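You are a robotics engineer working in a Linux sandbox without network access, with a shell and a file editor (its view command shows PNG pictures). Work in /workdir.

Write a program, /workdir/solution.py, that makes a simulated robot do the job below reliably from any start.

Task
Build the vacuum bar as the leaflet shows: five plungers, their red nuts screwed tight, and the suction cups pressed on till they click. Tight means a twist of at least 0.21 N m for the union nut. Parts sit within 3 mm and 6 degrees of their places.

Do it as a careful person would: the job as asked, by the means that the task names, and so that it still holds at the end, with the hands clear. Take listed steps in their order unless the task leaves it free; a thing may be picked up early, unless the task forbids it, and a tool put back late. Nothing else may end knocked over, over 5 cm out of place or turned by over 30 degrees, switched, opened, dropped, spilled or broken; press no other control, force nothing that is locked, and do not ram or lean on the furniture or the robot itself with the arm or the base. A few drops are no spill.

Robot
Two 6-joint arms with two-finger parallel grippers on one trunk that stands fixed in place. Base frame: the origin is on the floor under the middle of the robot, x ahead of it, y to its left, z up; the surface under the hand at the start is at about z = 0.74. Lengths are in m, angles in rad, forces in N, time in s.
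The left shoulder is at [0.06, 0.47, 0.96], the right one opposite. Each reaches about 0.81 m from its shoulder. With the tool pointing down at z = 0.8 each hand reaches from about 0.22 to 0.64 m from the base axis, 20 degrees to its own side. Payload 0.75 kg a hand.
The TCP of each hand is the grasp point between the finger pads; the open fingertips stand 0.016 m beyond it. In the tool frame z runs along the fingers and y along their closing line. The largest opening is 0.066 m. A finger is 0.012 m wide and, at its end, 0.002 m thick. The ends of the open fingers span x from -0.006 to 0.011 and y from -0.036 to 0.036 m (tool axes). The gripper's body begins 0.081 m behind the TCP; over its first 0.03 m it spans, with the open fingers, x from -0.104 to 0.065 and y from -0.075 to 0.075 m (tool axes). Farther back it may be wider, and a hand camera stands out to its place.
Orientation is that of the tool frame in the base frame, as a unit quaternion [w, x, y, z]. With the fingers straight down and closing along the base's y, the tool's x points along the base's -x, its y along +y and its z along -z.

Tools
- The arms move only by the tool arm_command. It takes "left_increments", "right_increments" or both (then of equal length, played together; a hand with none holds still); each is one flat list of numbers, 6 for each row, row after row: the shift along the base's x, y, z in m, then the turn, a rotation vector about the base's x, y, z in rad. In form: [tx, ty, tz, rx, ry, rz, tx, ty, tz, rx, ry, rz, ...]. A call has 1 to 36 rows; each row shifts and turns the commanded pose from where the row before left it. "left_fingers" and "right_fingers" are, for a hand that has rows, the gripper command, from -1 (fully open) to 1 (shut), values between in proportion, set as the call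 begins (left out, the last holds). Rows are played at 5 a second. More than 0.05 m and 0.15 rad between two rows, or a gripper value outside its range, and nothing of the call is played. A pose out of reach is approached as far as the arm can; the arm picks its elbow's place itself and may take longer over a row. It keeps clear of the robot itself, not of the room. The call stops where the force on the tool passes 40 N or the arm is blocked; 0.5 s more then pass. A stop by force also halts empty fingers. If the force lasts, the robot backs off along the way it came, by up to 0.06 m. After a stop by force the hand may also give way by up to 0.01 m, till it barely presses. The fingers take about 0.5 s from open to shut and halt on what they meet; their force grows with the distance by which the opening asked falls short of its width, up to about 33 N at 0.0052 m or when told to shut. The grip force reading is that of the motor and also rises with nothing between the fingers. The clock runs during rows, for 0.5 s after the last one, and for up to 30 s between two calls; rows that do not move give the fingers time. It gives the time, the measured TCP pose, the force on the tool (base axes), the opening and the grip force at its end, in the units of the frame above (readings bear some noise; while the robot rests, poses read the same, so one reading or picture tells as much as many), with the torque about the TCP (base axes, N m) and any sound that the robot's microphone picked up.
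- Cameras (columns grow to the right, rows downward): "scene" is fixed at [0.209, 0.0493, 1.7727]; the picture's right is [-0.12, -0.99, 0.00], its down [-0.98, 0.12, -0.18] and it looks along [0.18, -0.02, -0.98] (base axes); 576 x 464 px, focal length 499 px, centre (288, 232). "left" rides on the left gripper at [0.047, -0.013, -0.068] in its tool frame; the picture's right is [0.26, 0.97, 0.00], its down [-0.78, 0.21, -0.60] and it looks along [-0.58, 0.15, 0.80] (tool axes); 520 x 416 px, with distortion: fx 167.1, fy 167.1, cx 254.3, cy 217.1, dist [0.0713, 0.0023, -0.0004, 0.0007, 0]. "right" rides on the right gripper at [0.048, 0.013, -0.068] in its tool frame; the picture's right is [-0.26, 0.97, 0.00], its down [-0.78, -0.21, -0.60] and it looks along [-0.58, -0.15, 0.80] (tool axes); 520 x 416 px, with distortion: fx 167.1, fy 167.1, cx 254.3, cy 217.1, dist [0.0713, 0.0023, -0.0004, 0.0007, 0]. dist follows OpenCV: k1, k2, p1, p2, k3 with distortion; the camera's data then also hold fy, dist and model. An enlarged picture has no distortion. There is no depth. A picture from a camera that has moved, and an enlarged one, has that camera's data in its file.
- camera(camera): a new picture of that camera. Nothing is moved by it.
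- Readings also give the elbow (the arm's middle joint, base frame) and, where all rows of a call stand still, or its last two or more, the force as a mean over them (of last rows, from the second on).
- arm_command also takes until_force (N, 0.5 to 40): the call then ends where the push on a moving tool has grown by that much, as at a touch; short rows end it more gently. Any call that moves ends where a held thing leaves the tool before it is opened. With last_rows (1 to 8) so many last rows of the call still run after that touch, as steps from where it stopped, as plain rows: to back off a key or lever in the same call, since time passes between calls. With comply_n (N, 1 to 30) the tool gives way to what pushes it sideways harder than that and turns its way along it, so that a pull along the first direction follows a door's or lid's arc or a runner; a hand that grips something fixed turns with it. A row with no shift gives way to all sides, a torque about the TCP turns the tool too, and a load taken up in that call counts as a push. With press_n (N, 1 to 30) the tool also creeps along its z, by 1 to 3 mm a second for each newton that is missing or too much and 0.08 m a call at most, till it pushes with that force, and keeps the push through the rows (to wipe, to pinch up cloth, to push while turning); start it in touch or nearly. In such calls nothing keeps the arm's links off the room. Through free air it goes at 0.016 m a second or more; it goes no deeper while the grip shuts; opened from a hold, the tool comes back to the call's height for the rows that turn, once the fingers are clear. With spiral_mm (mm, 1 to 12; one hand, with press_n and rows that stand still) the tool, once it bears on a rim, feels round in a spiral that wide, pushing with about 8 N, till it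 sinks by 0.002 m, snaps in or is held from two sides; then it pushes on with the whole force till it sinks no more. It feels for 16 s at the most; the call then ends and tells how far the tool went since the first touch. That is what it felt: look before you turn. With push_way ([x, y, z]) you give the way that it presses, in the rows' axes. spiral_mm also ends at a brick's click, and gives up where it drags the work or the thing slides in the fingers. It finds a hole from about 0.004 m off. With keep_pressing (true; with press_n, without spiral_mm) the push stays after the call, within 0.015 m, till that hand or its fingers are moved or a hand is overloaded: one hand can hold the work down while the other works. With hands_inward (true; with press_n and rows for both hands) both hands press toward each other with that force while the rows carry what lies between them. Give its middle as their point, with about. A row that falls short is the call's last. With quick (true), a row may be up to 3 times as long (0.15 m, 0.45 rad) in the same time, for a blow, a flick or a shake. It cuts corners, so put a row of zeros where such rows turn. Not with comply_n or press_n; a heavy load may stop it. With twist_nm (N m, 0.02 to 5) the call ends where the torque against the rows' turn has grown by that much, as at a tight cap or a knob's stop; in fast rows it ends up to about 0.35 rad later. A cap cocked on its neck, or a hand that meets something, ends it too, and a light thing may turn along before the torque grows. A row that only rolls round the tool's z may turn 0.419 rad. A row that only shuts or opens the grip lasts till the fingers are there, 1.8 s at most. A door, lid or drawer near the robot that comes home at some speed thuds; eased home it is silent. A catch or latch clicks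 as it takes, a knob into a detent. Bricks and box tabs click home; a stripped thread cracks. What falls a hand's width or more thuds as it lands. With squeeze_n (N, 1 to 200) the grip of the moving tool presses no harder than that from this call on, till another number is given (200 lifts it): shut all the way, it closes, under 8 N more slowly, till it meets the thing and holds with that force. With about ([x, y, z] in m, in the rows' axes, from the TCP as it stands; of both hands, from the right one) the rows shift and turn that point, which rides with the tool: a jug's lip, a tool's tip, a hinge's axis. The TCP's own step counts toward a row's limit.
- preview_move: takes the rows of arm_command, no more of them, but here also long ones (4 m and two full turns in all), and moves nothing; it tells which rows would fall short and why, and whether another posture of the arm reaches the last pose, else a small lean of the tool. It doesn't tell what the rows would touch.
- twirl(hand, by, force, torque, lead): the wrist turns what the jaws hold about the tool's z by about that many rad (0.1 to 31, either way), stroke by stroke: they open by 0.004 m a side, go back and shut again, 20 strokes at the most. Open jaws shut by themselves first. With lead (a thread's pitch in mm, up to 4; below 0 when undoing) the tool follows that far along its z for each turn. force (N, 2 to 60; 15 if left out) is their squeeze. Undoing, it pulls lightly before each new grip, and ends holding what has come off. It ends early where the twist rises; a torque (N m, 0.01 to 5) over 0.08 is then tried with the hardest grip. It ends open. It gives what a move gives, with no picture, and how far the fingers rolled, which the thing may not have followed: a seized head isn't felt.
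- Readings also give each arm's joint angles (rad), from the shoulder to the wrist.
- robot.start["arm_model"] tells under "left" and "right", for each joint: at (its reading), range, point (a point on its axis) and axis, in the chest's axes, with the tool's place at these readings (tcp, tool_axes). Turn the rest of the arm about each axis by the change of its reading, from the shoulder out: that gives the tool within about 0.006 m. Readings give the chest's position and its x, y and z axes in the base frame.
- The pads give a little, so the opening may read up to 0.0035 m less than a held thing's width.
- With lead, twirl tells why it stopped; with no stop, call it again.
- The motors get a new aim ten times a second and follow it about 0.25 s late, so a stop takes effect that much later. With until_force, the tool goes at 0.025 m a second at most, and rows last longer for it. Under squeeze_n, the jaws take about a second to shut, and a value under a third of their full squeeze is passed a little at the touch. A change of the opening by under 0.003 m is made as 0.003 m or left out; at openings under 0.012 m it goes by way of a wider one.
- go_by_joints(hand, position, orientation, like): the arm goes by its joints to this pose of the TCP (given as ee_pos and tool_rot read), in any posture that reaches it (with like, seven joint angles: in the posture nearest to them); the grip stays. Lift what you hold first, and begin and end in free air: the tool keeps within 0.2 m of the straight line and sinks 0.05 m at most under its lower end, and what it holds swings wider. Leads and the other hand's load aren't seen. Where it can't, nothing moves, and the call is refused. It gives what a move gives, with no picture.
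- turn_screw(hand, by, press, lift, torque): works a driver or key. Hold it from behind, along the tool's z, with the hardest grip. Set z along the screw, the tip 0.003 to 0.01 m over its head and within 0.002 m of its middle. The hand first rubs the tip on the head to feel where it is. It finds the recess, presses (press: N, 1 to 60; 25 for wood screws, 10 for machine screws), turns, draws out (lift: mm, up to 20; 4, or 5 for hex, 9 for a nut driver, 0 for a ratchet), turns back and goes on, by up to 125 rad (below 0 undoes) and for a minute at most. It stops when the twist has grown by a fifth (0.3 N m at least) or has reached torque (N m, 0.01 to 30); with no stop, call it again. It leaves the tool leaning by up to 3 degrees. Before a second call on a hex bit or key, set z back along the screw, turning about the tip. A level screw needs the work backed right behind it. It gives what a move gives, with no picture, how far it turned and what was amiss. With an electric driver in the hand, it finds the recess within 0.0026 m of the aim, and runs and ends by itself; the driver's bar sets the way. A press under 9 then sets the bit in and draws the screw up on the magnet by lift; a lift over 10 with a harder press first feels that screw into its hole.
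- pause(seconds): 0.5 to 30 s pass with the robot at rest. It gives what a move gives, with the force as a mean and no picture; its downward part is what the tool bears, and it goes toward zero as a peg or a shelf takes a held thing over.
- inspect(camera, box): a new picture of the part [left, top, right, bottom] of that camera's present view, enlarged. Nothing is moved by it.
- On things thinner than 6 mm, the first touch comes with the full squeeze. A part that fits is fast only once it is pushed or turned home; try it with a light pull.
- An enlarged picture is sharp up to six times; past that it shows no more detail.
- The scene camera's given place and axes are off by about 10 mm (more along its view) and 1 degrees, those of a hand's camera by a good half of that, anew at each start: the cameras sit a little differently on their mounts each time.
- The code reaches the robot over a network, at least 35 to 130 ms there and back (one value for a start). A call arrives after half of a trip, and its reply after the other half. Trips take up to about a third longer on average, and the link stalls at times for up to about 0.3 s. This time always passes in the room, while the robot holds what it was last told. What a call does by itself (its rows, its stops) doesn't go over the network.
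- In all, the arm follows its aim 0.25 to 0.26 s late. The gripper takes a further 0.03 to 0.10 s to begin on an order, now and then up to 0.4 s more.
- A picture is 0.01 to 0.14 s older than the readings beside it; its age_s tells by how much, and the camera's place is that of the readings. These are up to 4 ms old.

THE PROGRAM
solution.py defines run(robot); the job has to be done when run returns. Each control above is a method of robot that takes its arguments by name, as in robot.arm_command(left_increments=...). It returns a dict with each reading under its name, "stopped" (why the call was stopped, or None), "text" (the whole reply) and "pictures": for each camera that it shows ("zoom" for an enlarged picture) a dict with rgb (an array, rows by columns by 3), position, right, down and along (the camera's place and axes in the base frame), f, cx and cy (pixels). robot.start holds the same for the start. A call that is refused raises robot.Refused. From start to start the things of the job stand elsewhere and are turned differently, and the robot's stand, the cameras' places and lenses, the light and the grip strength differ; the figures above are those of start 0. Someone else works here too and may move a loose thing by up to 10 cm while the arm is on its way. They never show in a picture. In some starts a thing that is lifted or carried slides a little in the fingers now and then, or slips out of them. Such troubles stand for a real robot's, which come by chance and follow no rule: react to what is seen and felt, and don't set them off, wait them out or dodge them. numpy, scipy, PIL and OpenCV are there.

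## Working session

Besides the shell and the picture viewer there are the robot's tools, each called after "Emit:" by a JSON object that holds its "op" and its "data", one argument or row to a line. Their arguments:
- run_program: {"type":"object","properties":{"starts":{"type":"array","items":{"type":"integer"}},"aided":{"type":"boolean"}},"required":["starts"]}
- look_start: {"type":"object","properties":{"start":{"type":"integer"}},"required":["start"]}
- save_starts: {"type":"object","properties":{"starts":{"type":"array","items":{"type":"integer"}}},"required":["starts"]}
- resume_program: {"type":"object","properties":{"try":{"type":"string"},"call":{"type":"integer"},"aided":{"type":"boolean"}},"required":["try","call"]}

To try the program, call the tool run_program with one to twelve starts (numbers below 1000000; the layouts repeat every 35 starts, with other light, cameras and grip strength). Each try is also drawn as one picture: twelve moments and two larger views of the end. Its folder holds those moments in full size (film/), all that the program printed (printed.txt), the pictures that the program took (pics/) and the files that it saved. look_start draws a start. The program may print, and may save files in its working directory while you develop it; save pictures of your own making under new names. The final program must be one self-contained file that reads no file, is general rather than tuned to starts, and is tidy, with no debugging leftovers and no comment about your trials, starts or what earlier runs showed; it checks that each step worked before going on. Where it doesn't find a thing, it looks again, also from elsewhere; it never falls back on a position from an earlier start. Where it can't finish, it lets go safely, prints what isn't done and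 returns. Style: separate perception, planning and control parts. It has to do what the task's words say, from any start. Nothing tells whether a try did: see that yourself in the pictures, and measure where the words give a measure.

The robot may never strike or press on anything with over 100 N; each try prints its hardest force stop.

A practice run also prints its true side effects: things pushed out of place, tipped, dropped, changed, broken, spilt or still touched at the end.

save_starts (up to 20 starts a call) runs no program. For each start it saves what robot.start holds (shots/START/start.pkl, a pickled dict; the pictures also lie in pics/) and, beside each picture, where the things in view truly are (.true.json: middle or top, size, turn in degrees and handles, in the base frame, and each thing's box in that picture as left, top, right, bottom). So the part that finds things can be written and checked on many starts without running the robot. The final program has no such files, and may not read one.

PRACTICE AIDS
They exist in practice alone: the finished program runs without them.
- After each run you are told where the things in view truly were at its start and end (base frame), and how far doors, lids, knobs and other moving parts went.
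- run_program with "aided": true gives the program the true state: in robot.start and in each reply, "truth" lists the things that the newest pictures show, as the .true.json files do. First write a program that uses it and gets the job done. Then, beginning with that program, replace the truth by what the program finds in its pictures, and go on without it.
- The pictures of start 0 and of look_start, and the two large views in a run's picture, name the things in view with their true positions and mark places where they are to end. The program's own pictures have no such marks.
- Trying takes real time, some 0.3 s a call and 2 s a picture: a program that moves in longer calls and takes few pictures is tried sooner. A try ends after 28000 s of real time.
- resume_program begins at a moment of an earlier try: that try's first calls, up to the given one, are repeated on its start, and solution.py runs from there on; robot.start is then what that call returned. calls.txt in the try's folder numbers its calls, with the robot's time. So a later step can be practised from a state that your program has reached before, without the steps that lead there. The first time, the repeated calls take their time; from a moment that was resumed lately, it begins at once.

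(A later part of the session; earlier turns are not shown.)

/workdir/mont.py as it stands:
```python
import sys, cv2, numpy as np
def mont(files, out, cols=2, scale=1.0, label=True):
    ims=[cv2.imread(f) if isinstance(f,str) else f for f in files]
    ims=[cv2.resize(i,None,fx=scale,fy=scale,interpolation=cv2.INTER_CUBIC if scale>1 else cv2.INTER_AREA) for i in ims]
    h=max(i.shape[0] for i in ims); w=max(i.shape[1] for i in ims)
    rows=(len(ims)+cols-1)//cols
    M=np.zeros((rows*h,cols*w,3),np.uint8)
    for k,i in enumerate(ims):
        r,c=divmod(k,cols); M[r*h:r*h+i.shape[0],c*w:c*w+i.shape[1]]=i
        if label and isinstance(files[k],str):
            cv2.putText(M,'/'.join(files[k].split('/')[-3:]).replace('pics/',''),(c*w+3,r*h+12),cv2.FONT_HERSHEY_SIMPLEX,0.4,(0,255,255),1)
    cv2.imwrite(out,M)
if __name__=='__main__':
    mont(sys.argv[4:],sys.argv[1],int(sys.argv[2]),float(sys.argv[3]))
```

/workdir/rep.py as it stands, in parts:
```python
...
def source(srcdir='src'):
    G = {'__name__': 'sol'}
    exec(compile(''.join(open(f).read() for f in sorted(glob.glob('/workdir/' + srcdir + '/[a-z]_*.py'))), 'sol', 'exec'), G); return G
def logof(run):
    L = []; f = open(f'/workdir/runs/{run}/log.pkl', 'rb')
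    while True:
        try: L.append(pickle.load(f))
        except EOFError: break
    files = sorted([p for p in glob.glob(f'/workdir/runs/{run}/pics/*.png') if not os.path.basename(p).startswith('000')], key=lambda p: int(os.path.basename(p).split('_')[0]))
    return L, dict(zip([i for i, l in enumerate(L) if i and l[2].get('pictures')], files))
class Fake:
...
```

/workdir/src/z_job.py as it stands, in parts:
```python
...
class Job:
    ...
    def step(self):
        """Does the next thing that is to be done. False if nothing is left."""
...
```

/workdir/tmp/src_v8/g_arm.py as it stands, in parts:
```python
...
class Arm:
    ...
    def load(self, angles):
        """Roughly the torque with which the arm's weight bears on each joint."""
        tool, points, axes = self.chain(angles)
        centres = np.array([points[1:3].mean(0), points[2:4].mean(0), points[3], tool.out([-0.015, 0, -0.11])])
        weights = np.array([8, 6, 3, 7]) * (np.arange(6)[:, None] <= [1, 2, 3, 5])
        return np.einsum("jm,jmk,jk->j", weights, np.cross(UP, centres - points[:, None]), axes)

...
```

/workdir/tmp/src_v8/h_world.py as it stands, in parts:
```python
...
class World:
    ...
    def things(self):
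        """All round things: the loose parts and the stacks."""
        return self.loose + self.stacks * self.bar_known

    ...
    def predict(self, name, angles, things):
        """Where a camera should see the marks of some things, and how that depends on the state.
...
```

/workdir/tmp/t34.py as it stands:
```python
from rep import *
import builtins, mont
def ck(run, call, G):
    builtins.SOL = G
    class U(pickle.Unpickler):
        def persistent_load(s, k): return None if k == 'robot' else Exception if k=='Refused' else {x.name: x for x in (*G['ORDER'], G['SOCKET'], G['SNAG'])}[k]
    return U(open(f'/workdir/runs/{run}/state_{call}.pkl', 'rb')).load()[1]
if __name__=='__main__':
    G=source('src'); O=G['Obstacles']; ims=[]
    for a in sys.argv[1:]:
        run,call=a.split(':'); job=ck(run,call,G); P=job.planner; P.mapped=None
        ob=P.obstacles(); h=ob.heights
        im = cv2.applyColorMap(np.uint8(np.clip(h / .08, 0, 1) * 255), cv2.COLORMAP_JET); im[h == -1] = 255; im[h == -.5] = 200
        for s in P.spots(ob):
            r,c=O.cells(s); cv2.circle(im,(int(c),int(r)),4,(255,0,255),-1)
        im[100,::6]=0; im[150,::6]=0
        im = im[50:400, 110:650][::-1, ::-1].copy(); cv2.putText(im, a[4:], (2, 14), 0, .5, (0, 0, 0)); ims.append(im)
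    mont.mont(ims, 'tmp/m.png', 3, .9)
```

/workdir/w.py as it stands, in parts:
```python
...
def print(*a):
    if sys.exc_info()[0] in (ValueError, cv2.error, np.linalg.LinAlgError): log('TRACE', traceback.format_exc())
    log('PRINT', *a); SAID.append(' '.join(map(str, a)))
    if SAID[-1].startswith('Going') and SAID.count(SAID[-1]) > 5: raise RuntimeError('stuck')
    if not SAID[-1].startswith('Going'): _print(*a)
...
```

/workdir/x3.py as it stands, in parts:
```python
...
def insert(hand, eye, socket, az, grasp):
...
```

```bash
cd /workdir; cat lg; grep -n "snap" runs/023_start108/out.txt | cut -c1-200; grep -v "^\[[0-9]*\] *\. " runs/023_start124/out.txt | awk -F'[][]' '$2>=60 && $2<=275' | cut -c1-190
```

```text
#!/bin/sh
# lg run from to [width]
awk -F'[][]' -v a=$2 -v b=$3 '$2>=a && $2<=b' /workdir/runs/$1/out.txt | sed 's/  */ /g' | cut -c1-${4:-150}
1221:[931]    . r t1273 n1 p [570.2 8.1 851.2] e [-4.4 0.0 -0.2] az 135 F [-5.8 -5.9 12.1] T 0.07 gap 26.4  snap  
1277:[966]    . l t1322 n1 p [545.9 73.3 847.6] e [-0.3 -0.2 -0.4] az 50 F [1.7 -1.5 14.1] T 0.02 gap 25.1  snap  
1329:[996]    . l t1359 n1 p [534.5 145.1 848.7] e [-1.5 -0.3 -1.0] az 55 F [5.8 -3.9 16.9] T -0.03 gap 26.0  snap  
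1407:[1047]    . l t1437 n1 p [530.9 212.6 848.3] e [0.2 0.4 -0.6] az 70 F [6.2 -3.3 8.6] T -0.01 gap 25.4  snap  
1477:[1086]    . l t1483 n1 p [524.3 280.8 848.8] e [-0.4 0.3 -0.0] az 70 F [1.3 -1.5 11.1] T -0.05 gap 25.1  snap  
[60] r.scan() -> None nncppnnnccccppp bar [542.4 132.1 82.9] True off [0.9 0.5 -0.2 -2.9 0.1 0.9] tz 739.1
[62] r.scan() -> None nncppnnnccccppp bar [542.8 132.3 82.9] True off [1.0 0.4 -0.3 -2.8 0.1 0.8] tz 739.0
[62] CHECKPOINT t 78 [0, 0, 0, 0, 0]
[62]  .rescue(plunger) -> None 
[62]  .early_move() -> None 
[62]  .next_move(plunger,(Stack(0,0),Stack(1,0),Stack(2,0),Stack(3,0),Stack(4,0))) -> (right,0.4363,Part(plunger),Fit(plunger,0,1.9)) 
[62] r.pick(Part(plunger),0.4363)
[65]  r.scan() -> None nncppnnnccccppp bar [543.0 131.0 82.9] True off [0.9 0.2 -0.3 -2.9 0.0 0.5] tz 738.9
[66]  sight Part(plunger) True 0.65/1.00 rel [-0.6 -1.9 -155.0] chg [-0.2 0.5 0.1]
[68]  sight Part(plunger) True 0.60/1.00 rel [-2.4 -0.2 -62.5] chg [-0.7 0.3 -0.7]
[68]  r.feel_down(Pose([351.1 80.0 801.1]),Part(plunger))
[69]  r.feel_down(Pose([351.1 80.0 793.1]),Part(plunger))
[72] DROPPING plunger [350.6 77.7 848.6]
[74] PRINT Going on after: test drop plunger 1
[74] l.get_clear()
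[74] r.get_clear()
[77]  .recover() -> None 
[77] CHECKPOINT t 101 [0, 0, 0, 0, 0]
[84] r.scan() -> None nncppnnnccccpp bar [542.8 130.8 82.9] True off [0.8 0.1 -0.2 -2.8 -0.0 0.4] tz 738.6
[90] r.scan() -> None nncppnnnccccpp bar [542.8 195.2 82.5] True off [0.9 0.2 -0.3 -2.9 0.1 0.5] tz 738.9
[96] r.adopt(.) -> None Body(plunger,[321.6 70.2 749.6],[-54.8 -15.9 -5.6]) 0.59
[96] r.scan() -> None nncppnnnccccppp bar [551.0 200.6 83.0] True off [0.9 0.2 -0.3 -2.9 0.1 0.5] tz 738.8
[96]  .rescue(plunger) -> None 
[96]  .early_move() -> None 
[96]  .next_move(plunger,(Stack(0,0),Stack(1,0),Stack(2,0),Stack(3,0),Stack(4,0))) -> (right,-1.571,Part(plunger),Body(plunger,[379.6 24.9 749.6],[28.5 -49.4 -5.6])) 
[96] r.pick(Part(plunger),-1.571)
[99]  r.scan() -> None nncppnnnccccppp bar [551.0 200.5 83.0] True off [0.9 0.2 -0.4 -3.0 -0.0 0.6] tz 738.7
[100]  sight Part(plunger) True 0.52/1.00 rel [41.7 11.1 -149.6] chg [-0.5 -0.1 -0.0]
[102]  sight Part(plunger) True 0.58/1.00 rel [38.2 12.1 -18.0] chg [-0.4 0.9 0.0]
[102]  r.feel_down(Pose([281.5 58.1 764.7]),Part(plunger))
[103]  r.feel_down(Pose([281.5 58.1 756.7]),Part(plunger))
[107]  r.sight_held() -> True pinch [-0.4 -0.1 -0.8] axis [-89.7 0.5] sq 0.00 tilt [-54.9 -15.7] 0.67/0.71
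[107] r.set_down(Body(plunger,[379.6 24.9 749.6],[28.5 -49.4 -5.6]))
[109]  r.sight_held() -> True pinch [-0.3 -0.1 -0.9] axis [-89.5 0.5] sq 0.00 tilt [28.7 -49.3] 0.70/0.71
[114]  sight Part(plunger) True 0.54/1.00 rel [-30.8 31.4 -142.8] chg [-7.5 -7.2 -0.4]
[114] CHECKPOINT t 151 [0, 0, 0, 0, 0]
[114]  .rescue(plunger) -> None 
[114]  .early_move() -> None 
[114]  .next_move(plunger,(Stack(0,0),Stack(1,0),Stack(2,0),Stack(3,0),Stack(4,0))) -> (right,-0.8727,Part(plunger),Fit(plunger,0,1.9)) 
[114] r.pick(Part(plunger),-0.8727)
[117]  r.scan() -> None nncppnnnccccppp bar [551.4 200.2 82.8] True off [0.9 0.2 -0.2 -3.0 -0.2 0.6] tz 738.4
[118]  sight Part(plunger) True 0.55/0.58 rel [-25.5 37.4 -145.3] chg [0.5 0.5 -0.0]
[120]  sight Part(plunger) True 0.64/1.00 rel [-23.9 34.5 -13.8] chg [-1.3 -0.5 -0.7]
[120]  r.feel_down(Pose([400.1 -21.4 764.1]),Part(plunger))
[121]  r.feel_down(Pose([400.1 -21.4 756.1]),Part(plunger))
[125]  r.sight_held() -> True pinch [0.0 -0.1 1.9] axis [-50.0 -0.5] sq 0.00 tilt [33.3 -46.3] 0.68/0.58
[125] r.fit(Stack(0,0))
[127]  r.sight_held(.,(Stack(0,0))) -> True pinch [0.0 -0.1 1.9] axis [-49.8 -0.2] sq 0.00 tilt [0.0 -0.5] 0.70/0.57
[127]  sight Stack(0,0) True 0.57/0.31 rel [3.1 -0.3 -109.6] chg [-0.1 0.3 0.2]
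[128]  sight Stack(1,0) True 0.65/0.67 rel [11.6 69.3 -109.8] chg [-0.2 0.2 -0.2]
[129]  sight Stack(2,0) True 0.57/1.00 rel [20.3 138.8 -109.6] chg [-0.1 0.1 0.1]
[129]  r.line_up(Stack(0,0),.)
[131]   r.sight_held(.,(Stack(0,0))) -> True pinch [0.1 -0.1 1.8] axis [-49.8 -0.2] sq 0.00 tilt [0.1 0.0] 0.72/0.57
[131]   sight Stack(0,0) True 0.57/0.34 rel [1.4 0.2 -76.9] chg [-0.4 0.5 0.2]
[132]   sight Stack(1,0) True 0.62/1.00 rel [10.0 69.9 -76.6] chg [-0.2 0.3 0.3]
[133]   sight Stack(2,0) True 0.57/1.00 rel [18.6 139.3 -76.4] chg [-0.1 -0.1 0.2]
[135]   r.sight_held(.,(Stack(0,0))) -> True pinch [0.0 -0.1 1.9] axis [-49.9 -0.3] sq 0.00 tilt [0.4 0.2] 0.70/0.57
[135]   sight Stack(0,0) True 0.59/0.35 rel [1.6 1.0 -65.6] chg [-0.0 0.3 0.3]
[136]   sight Stack(1,0) True 0.62/1.00 rel [10.2 70.7 -65.6] chg [-0.2 0.2 0.0]
[137]   sight Stack(2,0) True 0.58/1.00 rel [18.8 140.1 -65.4] chg [-0.0 -0.1 0.1]
[137]  line_up -> True 
[137]  r.lower_plunger(Fit(plunger,0,1.9),.)
[139]  lower_plunger -> True 
[139]  r.leave(Fit(plunger,0,1.9))
[142]   sight Stack(0,1) True 0.67/1.00 rel [0.9 0.6 -46.4] chg [-0.6 0.0 -0.3]
[143] CHECKPOINT t 188 [1, 0, 0, 0, 0]
[143]  .rescue(plunger) -> None 
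[143]  .next_move(plunger,(Stack(1,0),Stack(2,0),Stack(3,0),Stack(4,0))) -> (left,0.2618,Part(plunger),Fit(plunger,1,1.9)) 
[145] l.pick(Part(plunger),0.2618)
[149]  l.scan() -> None nncppnnnccccpp bar [550.9 199.5 82.8] True off [0.1 0.6 -0.7 -0.7 0.5 0.1] tz 738.9
[150]  sight Part(plunger) True 0.52/1.00 rel [-1.0 1.8 -155.7] chg [-1.8 0.7 -2.1]
[152]  sight Part(plunger) True 0.54/1.00 rel [-3.1 -1.7 -61.2] chg [-0.1 -1.2 0.5]
[152]  l.feel_down(Pose([647.3 294.0 801.5]),Part(plunger))
[153]  l.feel_down(Pose([647.3 294.0 793.5]),Part(plunger))
[156] DROPPING plunger [645.4 294.7 819.0]
[158] PRINT Going on after: test drop plunger 0
[158] l.get_clear()
[161] r.get_clear()
[161]  .recover() -> None 
[161] CHECKPOINT t 223 [1, 0, 0, 0, 0]
[167] l.adopt(.) -> None Body(plunger,[632.4 314.8 749.5],[-30.8 48.0 -5.6]) 0.48
[167] l.scan() -> None nncpnnnccccppp bar [550.5 199.8 82.8] False off [0.1 0.5 -0.6 -0.7 0.6 0.1] tz 738.8
[170] l.scan() -> None nncpnnnccccppp bar [550.7 200.1 82.7] True off [0.1 0.5 -0.6 -0.7 0.6 0.1] tz 738.8
[170]  .rescue(plunger) -> (left,None,Part(plunger),None) 
[170] l.pick(Part(plunger),None)
[175]  l.scan() -> None nncpnnnccccppp bar [550.8 199.9 82.8] True off [0.1 0.5 -0.7 -0.7 0.6 0.0] tz 738.9
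[176]  sight Part(plunger) True 0.47/1.00 rel [15.1 -7.9 -142.7] chg [0.9 0.9 0.1]
[178]  sight Part(plunger) True 0.51/1.00 rel [2.6 -5.4 -19.3] chg [-0.9 -0.4 -0.2]
[178]  l.feel_down(Pose([629.5 319.8 768.4]),Part(plunger))
[179]  l.feel_down(Pose([629.5 319.8 760.4]),Part(plunger))
[183]  l.sight_held() -> True pinch [35.1 0.2 2.8] axis [-95.6 -0.2] sq 0.00 tilt [-31.3 47.7] 0.56/0.78
[183] l.set_down(None)
[185]  l.sight_held() -> True pinch [35.0 0.2 2.9] axis [-96.6 0.1] sq 0.00 tilt [-26.8 50.2] 0.51/0.77
[190]  sight Part(plunger) True 0.45/1.00 rel [4.0 -8.6 -145.6] chg [-0.3 0.9 -0.2]
[190] CHECKPOINT t 266 [1, 0, 0, 0, 0]
[190]  .rescue(plunger) -> None 
[190]  .next_move(plunger,(Stack(1,0),Stack(2,0),Stack(3,0),Stack(4,0))) -> (left,-1.658,Part(plunger),Body(plunger,[394.0 -28.8 749.7],[0.0 57.0 -5.6])) 
[190] l.pick(Part(plunger),-1.658)
[194]  l.scan() -> None nncpnnnccccppp bar [540.6 131.8 83.0] True off [0.1 0.2 -0.2 -0.6 0.6 0.0] tz 738.7
[195]  sight Part(plunger) True 0.47/1.00 rel [19.8 -35.8 -145.5] chg [-0.3 0.3 -0.1]
[197]  sight Part(plunger) True 0.54/1.00 rel [20.5 -38.7 -11.9] chg [-0.5 -0.8 0.2]
[197]  l.feel_down(Pose([371.9 223.8 764.8]),Part(plunger))
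[198]  l.feel_down(Pose([371.9 223.8 756.8]),Part(plunger))
[202]  l.sight_held() -> True pinch [-2.4 0.3 -1.0] axis [-94.8 0.6] sq 0.00 tilt [-26.2 50.7] 0.61/0.51
[202] l.set_down(Body(plunger,[394.0 -28.8 749.7],[0.0 57.0 -5.6]))
[204]  l.sight_held() -> True pinch [-2.4 0.2 -1.0] axis [-94.9 0.6] sq 0.00 tilt [0.0 57.0] 0.60/0.51
[209]  sight Part(plunger) True 0.46/1.00 rel [-1.3 -45.9 -142.3] chg [1.0 0.8 0.1]
[209] CHECKPOINT t 295 [1, 0, 0, 0, 0]
[209]  .rescue(plunger) -> None 
[209]  .next_move(plunger,(Stack(1,0),Stack(2,0),Stack(3,0),Stack(4,0))) -> (left,-0.8727,Part(plunger),Fit(plunger,1,1.9)) 
[209] l.pick(Part(plunger),-0.8727)
[211]  l.scan() -> None nncpnnnccccppp bar [540.2 132.4 83.1] True off [0.2 0.2 -0.0 -0.5 0.3 0.0] tz 738.2
[212]  sight Part(plunger) True 0.39/0.61 rel [-1.5 -43.6 -146.1] chg [0.2 0.3 -0.0]
[214]  sight Part(plunger) True 0.59/1.00 rel [0.3 -44.1 -13.2] chg [-2.0 -0.6 0.6]
[214]  l.feel_down(Pose([395.0 23.1 763.8]),Part(plunger))
[215]  l.feel_down(Pose([395.0 23.1 755.8]),Part(plunger))
[219]  l.sight_held() -> True pinch [1.2 0.1 1.1] axis [-49.9 -0.2] sq 0.00 tilt [0.1 57.0] 0.67/0.45
[219] l.fit(Stack(1,0))
[221]  l.sight_held(.,(Stack(1,0))) -> True pinch [0.6 0.2 1.8] axis [-50.3 0.2] sq 0.00 tilt [0.9 0.0] 0.57/0.45
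[221]  sight Stack(1,0) False nofit rel [1.7 2.3 -105.1] chg [0.0 0.0 0.0]
[222]  sight Stack(2,0) True 0.58/1.00 rel [10.2 70.3 -105.0] chg [0.2 -1.5 0.0]
[223]  sight Stack(3,0) True 0.53/1.00 rel [18.9 140.1 -105.8] chg [0.4 0.3 -0.8]
[223]  l.line_up(Stack(1,0),.)
[225]   l.sight_held(.,(Stack(1,0))) -> True pinch [0.6 0.3 1.9] axis [-56.0 1.8] sq 0.00 tilt [3.3 0.4] 0.54/0.46
[225]   sight Stack(1,0) False nofit rel [-5.2 5.0 -104.2] chg [0.0 0.0 0.0]
[226]   sight Stack(2,0) True 0.60/1.00 rel [2.4 73.8 -104.6] chg [-0.8 -0.7 -0.4]
[227]   sight Stack(3,0) True 0.52/1.00 rel [10.6 143.3 -104.4] chg [-0.1 0.0 0.2]
[229]   l.sight_held(.,(Stack(1,0))) -> False pinch [0.6 0.3 1.9] axis [-56.0 1.8] sq 0.00 tilt [0.0 -0.0] 0.12/0.54
[229]   sight Stack(1,0) False 0.27/0.58 rel [-12.1 -14.7 -62.6] chg [0.0 0.0 0.0]
[230]   sight Stack(0,1) False 0.05/0.38 rel [-20.4 -84.2 -62.6] chg [0.0 0.0 0.0]
[231]   sight Stack(2,0) True 0.62/1.00 rel [-3.5 54.2 -62.2] chg [0.2 -0.6 0.5]
[231]  line_up -> False 
[231]  l.line_up(Stack(1,0),.)
[233]   l.sight_held(.,(Stack(1,0))) -> False pinch [0.6 0.3 1.9] axis [-56.0 1.8] sq 0.00 tilt [1.0 -0.3] 0.12/0.54
[233]   sight Stack(1,0) True 0.33/0.52 rel [-5.1 -13.0 -65.5] chg [0.0 0.0 0.0]
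[235]   l.sight_held(.,(Stack(1,0))) -> False pinch [0.6 0.3 1.9] axis [-56.0 1.8] sq 0.00 tilt [0.3 -0.4] 0.12/0.54
[235]   sight Stack(1,0) True 0.36/0.46 rel [-3.8 -9.9 -66.1] chg [0.0 0.0 0.0]
[235]  line_up -> False 
[235]  l.line_up(Stack(1,0),.)
[237]   l.sight_held(.,(Stack(1,0))) -> False pinch [0.6 0.3 1.9] axis [-56.0 1.8] sq 0.00 tilt [0.8 -0.7] 0.12/0.53
[237]   sight Stack(1,0) True 0.38/0.44 rel [-1.6 -10.0 -64.9] chg [0.5 -0.4 1.2]
[239]   l.sight_held(.,(Stack(1,0))) -> False pinch [0.6 0.3 1.9] axis [-56.0 1.8] sq 0.00 tilt [0.7 -0.6] 0.14/0.54
[239]   sight Stack(1,0) False 0.30/0.34 rel [-2.3 -8.3 -65.4] chg [0.0 0.0 0.0]
[240]   sight Stack(2,0) True 0.62/1.00 rel [5.5 61.5 -66.2] chg [-0.5 0.3 -0.9]
[241]   sight Stack(3,0) True 0.52/1.00 rel [13.8 131.1 -66.3] chg [0.0 0.1 -0.1]
[241]  line_up -> False 
[241]  l.line_up(Stack(1,0),.)
[243]   l.sight_held(.,(Stack(1,0))) -> False pinch [0.6 0.3 1.9] axis [-56.0 1.8] sq 0.00 tilt [0.6 -0.5] 0.12/0.55
[243]   sight Stack(1,0) False 0.32/0.33 rel [-3.1 -8.1 -66.7] chg [0.0 0.0 0.0]
[244]   sight Stack(2,0) True 0.64/1.00 rel [5.8 61.4 -66.0] chg [0.6 -0.1 0.7]
[245]   sight Stack(3,0) True 0.54/1.00 rel [14.3 130.9 -66.3] chg [0.2 0.0 -0.3]
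[247]   l.sight_held(.,(Stack(1,0))) -> False pinch [0.6 0.3 1.9] axis [-56.0 1.8] sq 0.00 tilt [0.3 -0.1] 0.12/0.54
[247]   sight Stack(1,0) False 0.34/0.35 rel [-2.3 -5.8 -67.9] chg [0.0 0.0 0.0]
[248]   sight Stack(2,0) True 0.63/1.00 rel [5.7 62.5 -67.6] chg [-0.3 -1.2 0.3]
[249]   sight Stack(3,0) True 0.54/1.00 rel [14.0 132.0 -67.7] chg [0.0 0.0 -0.1]
[249]  line_up -> False 
[249]  l.line_up(Stack(1,0),.)
[251]   l.sight_held(.,(Stack(1,0))) -> False pinch [0.6 0.3 1.9] axis [-56.0 1.8] sq 0.00 tilt [0.5 -0.3] 0.12/0.49
[251]   sight Stack(1,0) False 0.24/0.39 rel [-2.1 -5.9 -68.7] chg [0.0 0.0 0.0]
[252]   sight Stack(2,0) True 0.64/1.00 rel [6.7 63.1 -67.7] chg [0.5 -0.6 1.0]
[253]   sight Stack(3,0) True 0.54/1.00 rel [15.0 132.6 -67.9] chg [0.1 0.0 -0.2]
[255]   l.sight_held(.,(Stack(1,0))) -> False pinch [0.6 0.3 1.9] axis [-56.0 1.8] sq 0.00 tilt [-0.2 -0.0] 0.13/0.54
[255]   sight Stack(1,0) False 0.24/0.23 rel [-1.3 -2.9 -69.2] chg [0.0 0.0 0.0]
[256]   sight Stack(2,0) True 0.62/1.00 rel [7.0 64.0 -69.2] chg [0.0 -2.6 0.0]
[257]   sight Stack(3,0) True 0.51/1.00 rel [15.1 133.6 -69.3] chg [-0.1 0.1 -0.1]
[257]  line_up -> False 
[257]  l.line_up(Stack(1,0),.)
[259]   l.sight_held(.,(Stack(1,0))) -> False pinch [0.6 0.3 1.9] axis [-56.0 1.8] sq 0.00 tilt [-0.0 -0.2] 0.13/0.54
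[259]   sight Stack(1,0) False 0.18/0.38 rel [-1.4 -6.2 -69.5] chg [0.0 0.0 0.0]
[260]   sight Stack(2,0) True 0.64/1.00 rel [7.3 64.1 -69.3] chg [0.7 0.8 0.2]
[261]   sight Stack(3,0) True 0.54/1.00 rel [15.4 133.7 -69.4] chg [0.1 0.0 -0.1]
[263]   l.sight_held(.,(Stack(1,0))) -> False pinch [0.6 0.3 1.9] axis [-56.0 1.8] sq 0.00 tilt [-0.1 0.0] 0.14/0.55
[263]   sight Stack(1,0) False 0.19/0.38 rel [-0.7 -5.1 -69.9] chg [0.0 0.0 0.0]
[264]   sight Stack(2,0) True 0.63/1.00 rel [7.5 65.1 -70.0] chg [0.2 0.7 -0.1]
[265]   sight Stack(3,0) True 0.54/1.00 rel [15.5 134.6 -69.8] chg [-0.1 -0.0 0.2]
[265]  line_up -> False 
[265] PRINT Going on after: a plunger wouldn't go on
[265] l.get_clear()
[266] l.set_down()
[268]  l.sight_held() -> False pinch [0.6 0.3 1.9] axis [-56.0 1.8] sq 0.00 tilt [-0.4 -0.1] 0.16/0.45
[273]  sight Part(plunger) False 0.05/0.77 rel [11.3 20.1 -181.4] chg [0.0 0.0 0.0]
[273] PRINT Going on after: a plunger isn't where it was
[273] l.get_clear()
```

```bash
cd /workdir; ./lg 023_start124 77 96; sed -n 84,92p runs/023_start124/calls.txt; cat showpic.py; cat rep.py; sed -n 1,60p snap.py; cat rec.py
```

```text
[77] . r t101 n3 p [351.6 81.0 936.7] e [-0.5 -0.0 2.2] az 145 F [0.6 2.3 -4.4] T 0.02 gap 18.0 
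[77] .recover() -> None 
[77] CHECKPOINT t 101 [0, 0, 0, 0, 0]
[84] r.scan() -> None nncppnnnccccpp bar [542.8 130.8 82.9] True off [0.8 0.1 -0.2 -2.8 -0.0 0.4] tz 738.6
[90] r.scan() -> None nncppnnnccccpp bar [542.8 195.2 82.5] True off [0.9 0.2 -0.3 -2.9 0.1 0.5] tz 738.9
[91] . r t116 n12 p [300.4 -59.9 975.3] e [1.6 0.6 15.2] az 180 F [5.6 9.3 0.9] T 0.04 gap 18.0 
[96] r.adopt(.) -> None Body(plunger,[321.6 70.2 749.6],[-54.8 -15.9 -5.6]) 0.59
[96] r.scan() -> None nncppnnnccccppp bar [551.0 200.6 83.0] True off [0.9 0.2 -0.3 -2.9 0.1 0.5] tz 738.8
[96] .rescue(plunger) -> None 
[96] .early_move() -> None 
[96] .next_move(plunger,(Stack(0,0),Stack(1,0),Stack(2,0),Stack(3,0),Stack(4,0))) -> (right,-1.571,Part(plunger),Body(plunger,[379.6 24.9 749.6],[28.5
[96] r.pick(Part(plunger),-1.571)
84 106.2 s inspect
85 107.3 s camera
86 107.4 s inspect
87 107.8 s inspect
88 109.0 s inspect
89 110.1 s inspect
90 111.4 s inspect
91 115.6 s arm_command
92 115.7 s camera
from rep import *
import mont
# showpic.py cols scale run:call ...
ims=[]; cache={}
for a in sys.argv[3:]:
    if ':' in a: run,a=a.split(':')
    if run not in cache: cache[run]=logof(run)[1]
    im=cv2.imread(cache[run][int(a)]); cv2.putText(im,a,(4,22),0,.8,(0,255,255),2); ims.append(im)
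mont.mont(ims,'tmp/m.png',int(sys.argv[1]),float(sys.argv[2]))
# replay(run, srcdir) -> namespace; Fake robot that serves logged replies (pictures are re-cut if the zoom box differs)
import sys, glob, pickle, os, numpy as np, cv2
np.set_printoptions(precision=1, suppress=True, linewidth=220)
class Stop(Exception): pass
def source(srcdir='src'):
    G = {'__name__': 'sol'}
    exec(compile(''.join(open(f).read() for f in sorted(glob.glob('/workdir/' + srcdir + '/[a-z]_*.py'))), 'sol', 'exec'), G); return G
def logof(run):
    L = []; f = open(f'/workdir/runs/{run}/log.pkl', 'rb')
    while True:
        try: L.append(pickle.load(f))
        except EOFError: break
    files = sorted([p for p in glob.glob(f'/workdir/runs/{run}/pics/*.png') if not os.path.basename(p).startswith('000')], key=lambda p: int(os.path.basename(p).split('_')[0]))
    return L, dict(zip([i for i, l in enumerate(L) if i and l[2].get('pictures')], files))
class Fake:
    class Refused(Exception): pass
    def __init__(s, run, upto=10**6):
        s.L, s.files = logof(run); s.start = s.L[0][2]; s.i = 0; s.upto = upto
    def reply(s, i):
        r = s.L[i][2]
        if r.get('pictures'): r = dict(r); r['pictures'] = {c: dict(p, rgb=cv2.imread(s.files[i])[..., ::-1]) for c, p in r['pictures'].items()}
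        return r
    def __getattr__(s, name):
        def call(**kw):
            if s.i + 1 >= min(len(s.L), s.upto): raise Stop
            s.i += 1
            n, k, r = s.L[s.i]
            if n != name or (n == 'inspect' and np.abs(np.subtract(k['box'], kw['box'])).max() > 3): print('DIVERGED', s.i, n, name); raise Stop
            return s.reply(s.i)
        return call
def upto(run, n, srcdir='tmp/src_v4'):
    G = source(srcdir); F = Fake(run, n + 1); job = G['Job'](F); G['print'] = lambda *a: None
    try: job.build()
    except Stop: pass
    return G, F, job
def truth(F, i, name=None):
    return [t for t in F.L[i][2].get('truth') or [] if name in (None, t['name'])]
# light snapshots of an Eye's situation, independent of the source version
import numpy as np
def snap(eye, kind, args, call):
    w, h = eye.world, eye.hand
    B = lambda b: b and (b.shape.name, b.foot.copy(), b.axis.copy(), b.squash.copy())
    def ref(t):
        if t in w.loose: return ('loose', w.loose.index(t))
        if t in w.stacks: return ('stack', t.number)
        return t if isinstance(t, float) else None
    return dict(version=5 if hasattr(w, 'BIAS') else 4, kind=kind, call=call, hand=h.name, reply={k: v for k, v in h.reply.items() if k.startswith(h.name)}, held=B(h.held), state=w.state.copy(), cover=w.cover.astype(np.float64).copy(),
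                known=w.bar_known, loose=[(p.shape.name, p.slots.copy(), np.array(p.axis)) for p in w.loose], stacks=[[(f.shape.name, f.level, f.turned, f.fast) for f in s.parts] for s in w.stacks], args=[ref(a) for a in args])
def revive(G, F, d, job=None):
    job = job or G['Job'](F); w = job.world; S = {s.name: s for s in G['ORDER']}
    w.state, w.cover, w.bar_known = d['state'].copy(), d['cover'].copy(), d['known']; w.bar_sure = w.bar_known
    w.loose = [G['Part'](S[n], s, a) for n, s, a in d['loose']]; w.floor_views = []
    if d.get('version', 4) == 4 and hasattr(G['World'], 'BIAS'):
        at = [12] * 6 + [36] * 6
        w.state = np.insert(w.state, at, 0); w.cover = np.insert(np.insert(w.cover, at, 0, 0), at, 0, 1)
        for p in w.loose: p.slots = p.slots + 12
    convert(G, w)
    for s, parts in zip(w.stacks, d['stacks']):
        s.parts = []
        for n, level, turned, fast in parts:
            s.parts.append(s.bearing(S[n], level)); s.parts[-1].turned, s.parts[-1].fast = turned, fast
    k = job.workers[d['hand']]; k.hand.reply = d['reply']; k.hand.held = d['held'] and G['Body'](S[d['held'][0]], *d['held'][1:])
    args = [w.loose[a[1]] if isinstance(a, tuple) and a[0] == 'loose' else w.stacks[a[1]] if isinstance(a, tuple) else a for a in d['args']]
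    return job, k, args

class Serve:
    class Refused(Exception): pass
    """A robot that serves one logged picture for any request."""
    def __init__(s, F): s.F = F; s.start = F.start; s.i = 0
    def camera(s, **k): return s.F.reply(s.i)
    def inspect(s, **k):
        r = s.F.reply(s.i)
        if 'zoom' not in r['pictures']: raise StopIteration
        return r
def draw(G, view, bodies, hidden=None, size=400, text='', box=None, colours=((255,0,255),(0,255,255),(255,255,0))):
    import cv2
    px = [G['Outline'](view, b, hidden).pixels for b in bodies]; A = np.vstack(px)
    if not len(A): return np.zeros((size, size, 3), np.uint8)
    c = (A.min(0) + A.max(0)) / 2; r = (A.max(0) - A.min(0)).max() * 0.65 + 8
    s = size / 2 / r; M = np.array([[-s, 0, size / 2 + s * c[0]], [0, -s, size / 2 + s * c[1]]])
    im = cv2.warpAffine((255 * (view.rgb[..., ::-1] / 255.) ** 0.75).astype(np.uint8), M, (size, size), flags=cv2.INTER_CUBIC)
    for k, P in enumerate(px):
        for p in -P * s + M[:, 2]: cv2.circle(im, tuple(np.round(p * 16).astype(int)), 10, colours[k % len(colours)], -1, cv2.LINE_AA, 4)
    cv2.putText(im, text, (2, 12), 0, 0.42, (0, 255, 255), 1, cv2.LINE_AA)
    return im

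def convert(G, w):
    if not hasattr(G['Shape'], 'settled'): return
    for p in w.loose:
        p.snags = getattr(p, 'snags', [])
        if len(p.slots) == 4: w.state[p.slots[:2]] += p.shape.mark * p.axis[:2]; p.slots = p.slots[[0, 1, 3]]
# replays a logged run through a given source dir, recording the inputs of each close sighting
import sys, glob, pickle, os, numpy as np, cv2
run, srcdir, upto = sys.argv[1], sys.argv[2], int(sys.argv[3])
G = {'__name__': 'sol'}
exec(''.join(open(f).read() for f in sorted(glob.glob(srcdir + '/[a-z]_*.py'))), G)
L = []; f = open(f'/workdir/runs/{run}/log.pkl', 'rb')
while True:
    try: L.append(pickle.load(f))
    except EOFError: break
files = sorted([p for p in glob.glob(f'/workdir/runs/{run}/pics/*.png') if not os.path.basename(p).startswith('000')], key=lambda p: int(os.path.basename(p).split('_')[0]))
files = dict(zip([i for i, l in enumerate(L) if i and l[2].get('pictures')], files))
class Stop(Exception): pass
class Fake:
    start = L[0][2]; i = 0
    def __getattr__(s, name):
        def call(**kw):
            Fake.i += 1
            if Fake.i >= min(len(L), upto): raise Stop
            n, k, r = L[Fake.i]
            if n != name or (n == 'inspect' and np.abs(np.subtract(k['box'], kw['box'])).max() > 3): print('DIVERGED', Fake.i, n, name); raise Stop
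            if r.get('pictures'):
                r = dict(r); r['pictures'] = {c: dict(p, rgb=cv2.imread(files[Fake.i])[..., ::-1]) for c, p in r['pictures'].items()}
            return r
        return call
OUT = []
Eye = G['Eye']; B = lambda b: (b.shape.name, b.foot, b.axis); P = lambda p: (p.p, p.R)
def wrap(kind):
    f = getattr(Eye, kind)
    def g(self, *a, **k):
        w, h = self.world, self.hand
        d = dict(kind=kind, cam=P(h.camera), mount=P(w.mount(h.name)), gap=h.gap, held=h.held and B(h.held), bar=P(w.bar_frame()), gains=self.gains, hand=h.name,
                 loose=[B(w.body(p)) for p in w.loose], stacks=[[B(w.body(x)) for x in s] for s in w.stacks])
        if kind != 'sight_held': d['thing'] = B(w.body(a[0])); d['number'] = getattr(a[0], 'number', None)
        r = f(self, *a, **k)
        d.update(call=Fake.i, result=r, file=files[Fake.i], pic={k: v for k, v in list(L[Fake.i][2]['pictures'].values())[0].items()}, held_after=h.held and B(h.held))
        OUT.append(d); return r
    setattr(Eye, kind, g)
for kind in ('sight', 'sight_held', 'seat_of'): wrap(kind)
try: G['run'](Fake())
except Stop: pass
pickle.dump(OUT, open(f'tmp/rec_{run}.pkl', 'wb')); print(run, Fake.i, len(OUT))
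```

```bash
cd /workdir; ./py showpic.py 2 1.2 023_start124:85 86 87 92; cat ck.py; cat tmp/t36.py
```

```text
from rep import *
import builtins
def ck(run, call, srcdir='tmp/src_v4'):
    G = source(srcdir); builtins.SOL = G
    class U(pickle.Unpickler):
        def persistent_load(s, k): return None if k == 'robot' else {x.name: x for x in (*G['ORDER'], G['SOCKET'])}[k]
    return G, U(open(f'/workdir/runs/{run}/state_{call}.pkl', 'rb')).load()[1]
def heightmap(ob, marks=()):
    h = ob.heights; im = cv2.applyColorMap(np.uint8(np.clip(h / .15, 0, 1) * 255), cv2.COLORMAP_JET); im[h < 0] = 255
    return im[::-1, ::-1].copy()
__import__('sys').path.insert(0,'tmp')
from t34 import *
import time, glob, hashlib
G=source('src'); globals().update({k:G[k] for k in ('PLUNGER','NUT','CUP','ORDER','Fitting','DEG','Mishap','lean_of','disc','HANDS','Body')})
def remask(run,job):
    L,pics=logof(run); new={}
    gains={h:G['white_balance'](G['View'](L[0][2]['pictures'][h])) for h in HANDS}
    todo={hashlib.md5(v[3].tobytes()).digest() for v in job.world.floor_views}
    for i,(n,k,r) in enumerate(L):
        if n=='camera' and i in pics and k['camera']!='scene' and todo-set(new):
            h=k['camera']; p=dict(r['pictures'][h]); p['rgb']=cv2.imread(pics[i])[...,::-1]; c=G['View'](p,gains[h]).colours
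            new[hashlib.md5((cv2.erode(np.uint8(c.table|c.red|c.blue),disc(2))>0).tobytes()).digest()]=c.bare()
    job.world.floor_views=[(*v[:3],new.get(hashlib.md5(v[3].tobytes()).digest(),v[3])) for v in job.world.floor_views]
    job.planner.mapped=None
    return len(todo-set(new))
def simulate(job,shapes=ORDER):
    world,planner=job.world,job.planner; out=[]; planner.unrest=0
    for p in world.loose: p.snags=[]
    try:
      for shape in shapes:
        for k in range(16):
            stacks=[s for s in world.stacks if s.wanted is shape]
            if not stacks or not world.parts(shape): break
            move=planner.rescue(shape) or not any(s.parts for s in world.stacks) and planner.early_move() or planner.next_move(shape,stacks)
            if not move: out.append('NONE'); break
            name,lean,part,target=move
            hold=planner.hold(name,part,lean); body=world.body(part); world.loose.remove(part)
            if target is None:
                pose=hold.pose(body); held=body.seen_from(pose); end=planner.put_away(name,held,pose,.028); b=held.placed_by(end)
                world.add_part(b,.001); s=f'{name[0]}R>({b.foot[0]:.2f},{b.foot[1]:.2f})'
            elif isinstance(target,Fitting):
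                planner.closing(name,target,lean); target.stack.parts.append(target); s=f"{name[0]}{lean/DEG:.0f}>{target.stack.number}"
                if shape is NUT:
                    nm,g,cl=planner.strokes(target); s+=f'[{(cl[0]-cl[-1])/DEG:.0f}]'
            else:
                world.add_part(target,.001); s=f'{name[0]}{lean/DEG:.0f}>T{"L" if target.lying else ""}{target.shape.name[0]}({target.foot[0]:.2f},{target.foot[1]:.2f})'
            out.append(s)
        out.append('|')
    except Mishap as e: out.append('MISHAP '+str(e))
    return ' '.join(out)
if __name__=='__main__':
  for a in sys.argv[1:]:
    run,call=a.split(':'); calls=sorted(int(f.split('_')[-1][:-4]) for f in glob.glob(f'runs/{run}/state_*.pkl'))
    call=calls[0] if call=='0' else min(calls,key=lambda c:abs(c-int(call)))
    job=ck(run,call,G); bad=remask(run,job)
    print(run[9:],call,bad,''.join('L' if job.world.body(p).lying else 'p' for p in job.world.parts(PLUNGER)),simulate(job,ORDER if call==calls[0] else [PLUNGER]),flush=True)
```

View /workdir/tmp/m.png

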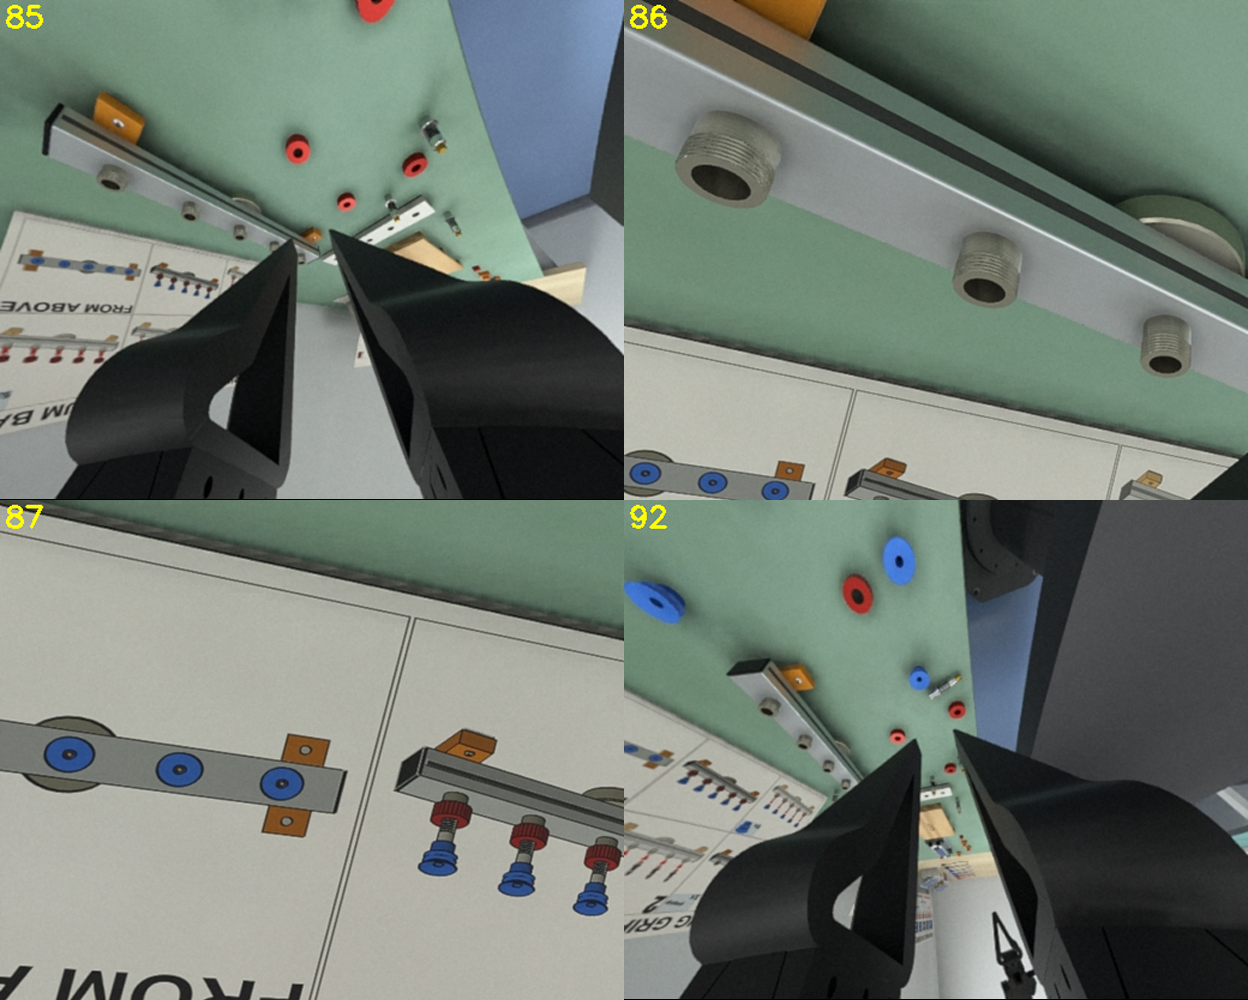

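```bash
cd /workdir; cat > tmp/replay.py <<'E'
from rep import *
import builtins
def restore(run, call, G, upto=10**6):
    builtins.SOL = G; F = Fake(run, upto); F.i = call
    class U(pickle.Unpickler):
        def persistent_load(s, k): return F if k == 'robot' else F.Refused if k == 'Refused' else {x.name: x for x in (*G['ORDER'], G['SOCKET'])}[k]
    return F, U(open(f'/workdir/runs/{run}/state_{call}.pkl', 'rb')).load()[1]
E
cat > tmp/t40.py <<'E'
import sys; sys.path.insert(0,'tmp')
from replay import *
G=source('tmp/src_v8'); F,job=restore('023_start124',77,G,91); W=G['World']; m=W.match; w=job.world
def match(s,name,angles,things,fits):
    r=m(s,name,angles,things,fits)
    if things and things[0] in s.stacks:
        e,sl=s.predict(name,angles,things); 
        print(F.i,'bar',s.state[s.bar]*[1000,1000,57.3],[(t.number,fits.index(f)) for t,f in r],'\n exp',(e.reshape(-1,3)*1000).round(1).tolist(),'\n sd',(np.sqrt(np.diag(sl@s.cover@sl.T)).reshape(-1,3)*1000).round(1).tolist(),'\n seen',[((f.sighting*1000).round(1).tolist(),round(f.score,2),(f.spread*1000).round(1).tolist()) for f in fits])
    return r
W.match=match
try: job.step()
except Stop: pass
E
./py tmp/t40.py
```

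```text
79 bar [542.7 130.7  82.9] [(0, 0), (1, 1), (2, 2), (4, 3)] 
 exp [[-890.8, -328.6, -1541.5], [-550.1, -189.3, -1339.2], [-314.8, -93.1, -1171.0], [-142.6, -22.7, -1027.1], [-11.2, 31.1, -901.3]] 
 sd [[3.7, 3.8, 2.2], [2.7, 3.3, 1.6], [2.2, 3.0, 1.2], [2.0, 2.9, 1.0], [1.9, 2.8, 0.9]] 
 seen [([-891.4, -329.8, -1537.7], 0.52, [0.8, 0.8, 14.7]), ([-550.6, -190.3, -1334.7], 0.51, [0.8, 0.8, 18.4]), ([-315.7, -94.1, -1165.0], 0.51, [0.7, 0.7, 23.6]), ([-12.8, 30.0, -897.9], 0.46, [0.9, 0.9, 51.7])]
79 bar [542.7 130.7  82.9] [(0, 0), (1, 1), (2, 2), (4, 3)] 
 exp [[-890.8, -328.6, -1541.5], [-550.1, -189.3, -1339.2], [-314.8, -93.1, -1171.0], [-142.6, -22.7, -1027.1], [-11.2, 31.1, -901.3]] 
 sd [[3.7, 3.8, 2.2], [2.7, 3.3, 1.6], [2.2, 3.0, 1.2], [2.0, 2.9, 1.0], [1.9, 2.8, 0.9]] 
 seen [([-891.4, -329.8, -1537.7], 0.52, [0.8, 0.8, 14.7]), ([-550.6, -190.3, -1334.7], 0.51, [0.8, 0.8, 18.4]), ([-315.7, -94.1, -1165.0], 0.51, [0.7, 0.7, 23.6]), ([-12.8, 30.0, -897.9], 0.46, [0.9, 0.9, 51.7])]
86 bar [542.8 130.8  82.9] [] 
 exp [[-891.4, -329.9, -1541.1], [-550.8, -190.2, -1338.7], [-315.6, -93.8, -1170.5], [-143.5, -23.2, -1026.6], [-12.1, 30.7, -900.7]] 
 sd [[0.6, 0.6, 1.1], [0.4, 0.4, 0.8], [0.3, 0.3, 0.7], [0.3, 0.4, 0.6], [0.4, 0.4, 0.5]] 
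 seen [([-904.4, -359.5, -1539.5], 0.5, [0.8, 0.8, 10.6]), ([-560.1, -217.0, -1333.8], 0.56, [0.6, 0.6, 12.4]), ([-323.3, -119.1, -1165.0], 0.54, [0.6, 0.6, 15.2])]
86 bar [542.8 130.8  82.9] [(1, 2), (0, 1)] 
 exp [[-891.4, -329.9, -1541.1], [-550.8, -190.2, -1338.7], [-315.6, -93.8, -1170.5], [-143.5, -23.2, -1026.6], [-12.1, 30.7, -900.7]] 
 sd [[122.8, 81.5, 89.5], [87.2, 51.6, 68.6], [67.7, 36.8, 56.6], [57.9, 29.6, 50.2], [55.2, 26.3, 47.2]] 
 seen [([-904.4, -359.5, -1539.5], 0.5, [0.8, 0.8, 10.6]), ([-560.1, -217.0, -1333.8], 0.56, [0.6, 0.6, 12.4]), ([-323.3, -119.1, -1165.0], 0.54, [0.6, 0.6, 15.2])]
```

```bash
cd /workdir; cat > tmp/t41.py <<'E'
from rep import *
L,_=logof('023_start124')
for i in range(74,93):
    n,k,r=L[i]; p=list(r['pictures'].values())
    print(i,n,r.get('t'),r.get('right_joint angles'),r.get('right_finger_gap'),p[0]['position'] if p else '',p[0]['along'] if p else '', p[0].get('age_s') if p else '')
print(L[78][2].keys())
E
./py tmp/t41.py
```

```text
74 arm_command 97.2 [1.093, 0.693, 0.0, 0.958, -0.023, 1.054, 0.161] 0.0   
75 arm_command 98.0 [1.093, 0.691, 0.0, 0.953, -0.023, 1.061, 0.161] 0.0   
76 arm_command 99.4 [1.093, 0.691, 0.0, 0.951, -0.021, 1.063, 0.161] 0.018   
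77 arm_command 100.6 [1.093, 0.688, 0.0, 0.949, -0.021, 1.068, 0.161] 0.018   
78 camera None None None [0.3 0.  1. ] [ 0.6  0.6 -0.5] 0.024
79 inspect None None None [0.3 0.  1. ] [ 0.6  0.6 -0.5] 0.043
80 inspect None None None [0.3 0.  1. ] [ 0.6  0.6 -0.5] 0.036
81 inspect None None None [0.3 0.  1. ] [ 0.6  0.6 -0.5] 0.038
82 inspect None None None [0.3 0.  1. ] [ 0.6  0.6 -0.5] 0.041
83 inspect None None None [0.3 0.  1. ] [ 0.6  0.6 -0.5] 0.037
84 inspect None None None [0.3 0.  1. ] [ 0.6  0.6 -0.5] 0.027
85 camera None None None [0.3 0.  1. ] [ 0.6  0.6 -0.5] 0.04
86 inspect None None None [0.3 0.  1. ] [ 0.6  0.6 -0.5] 0.026
87 inspect None None None [0.3 0.  1. ] [ 0.6  0.6 -0.5] 0.055
88 inspect None None None [0.3 0.  1. ] [ 0.6  0.6 -0.5] 0.038
89 inspect None None None [0.3 0.  1. ] [ 0.6  0.6 -0.5] 0.044
90 inspect None None None [0.3 0.  1. ] [ 0.6  0.6 -0.5] 0.037
91 arm_command 115.6 [0.958, 0.243, 0.0, 1.517, 0.229, 1.143, -0.66] 0.018   
92 camera None None None [ 0.3 -0.1  1. ] [ 0.1  0.8 -0.6] 0.023
dict_keys(['stopped', 'text', 'taken', 'truth', 'pictures'])
```

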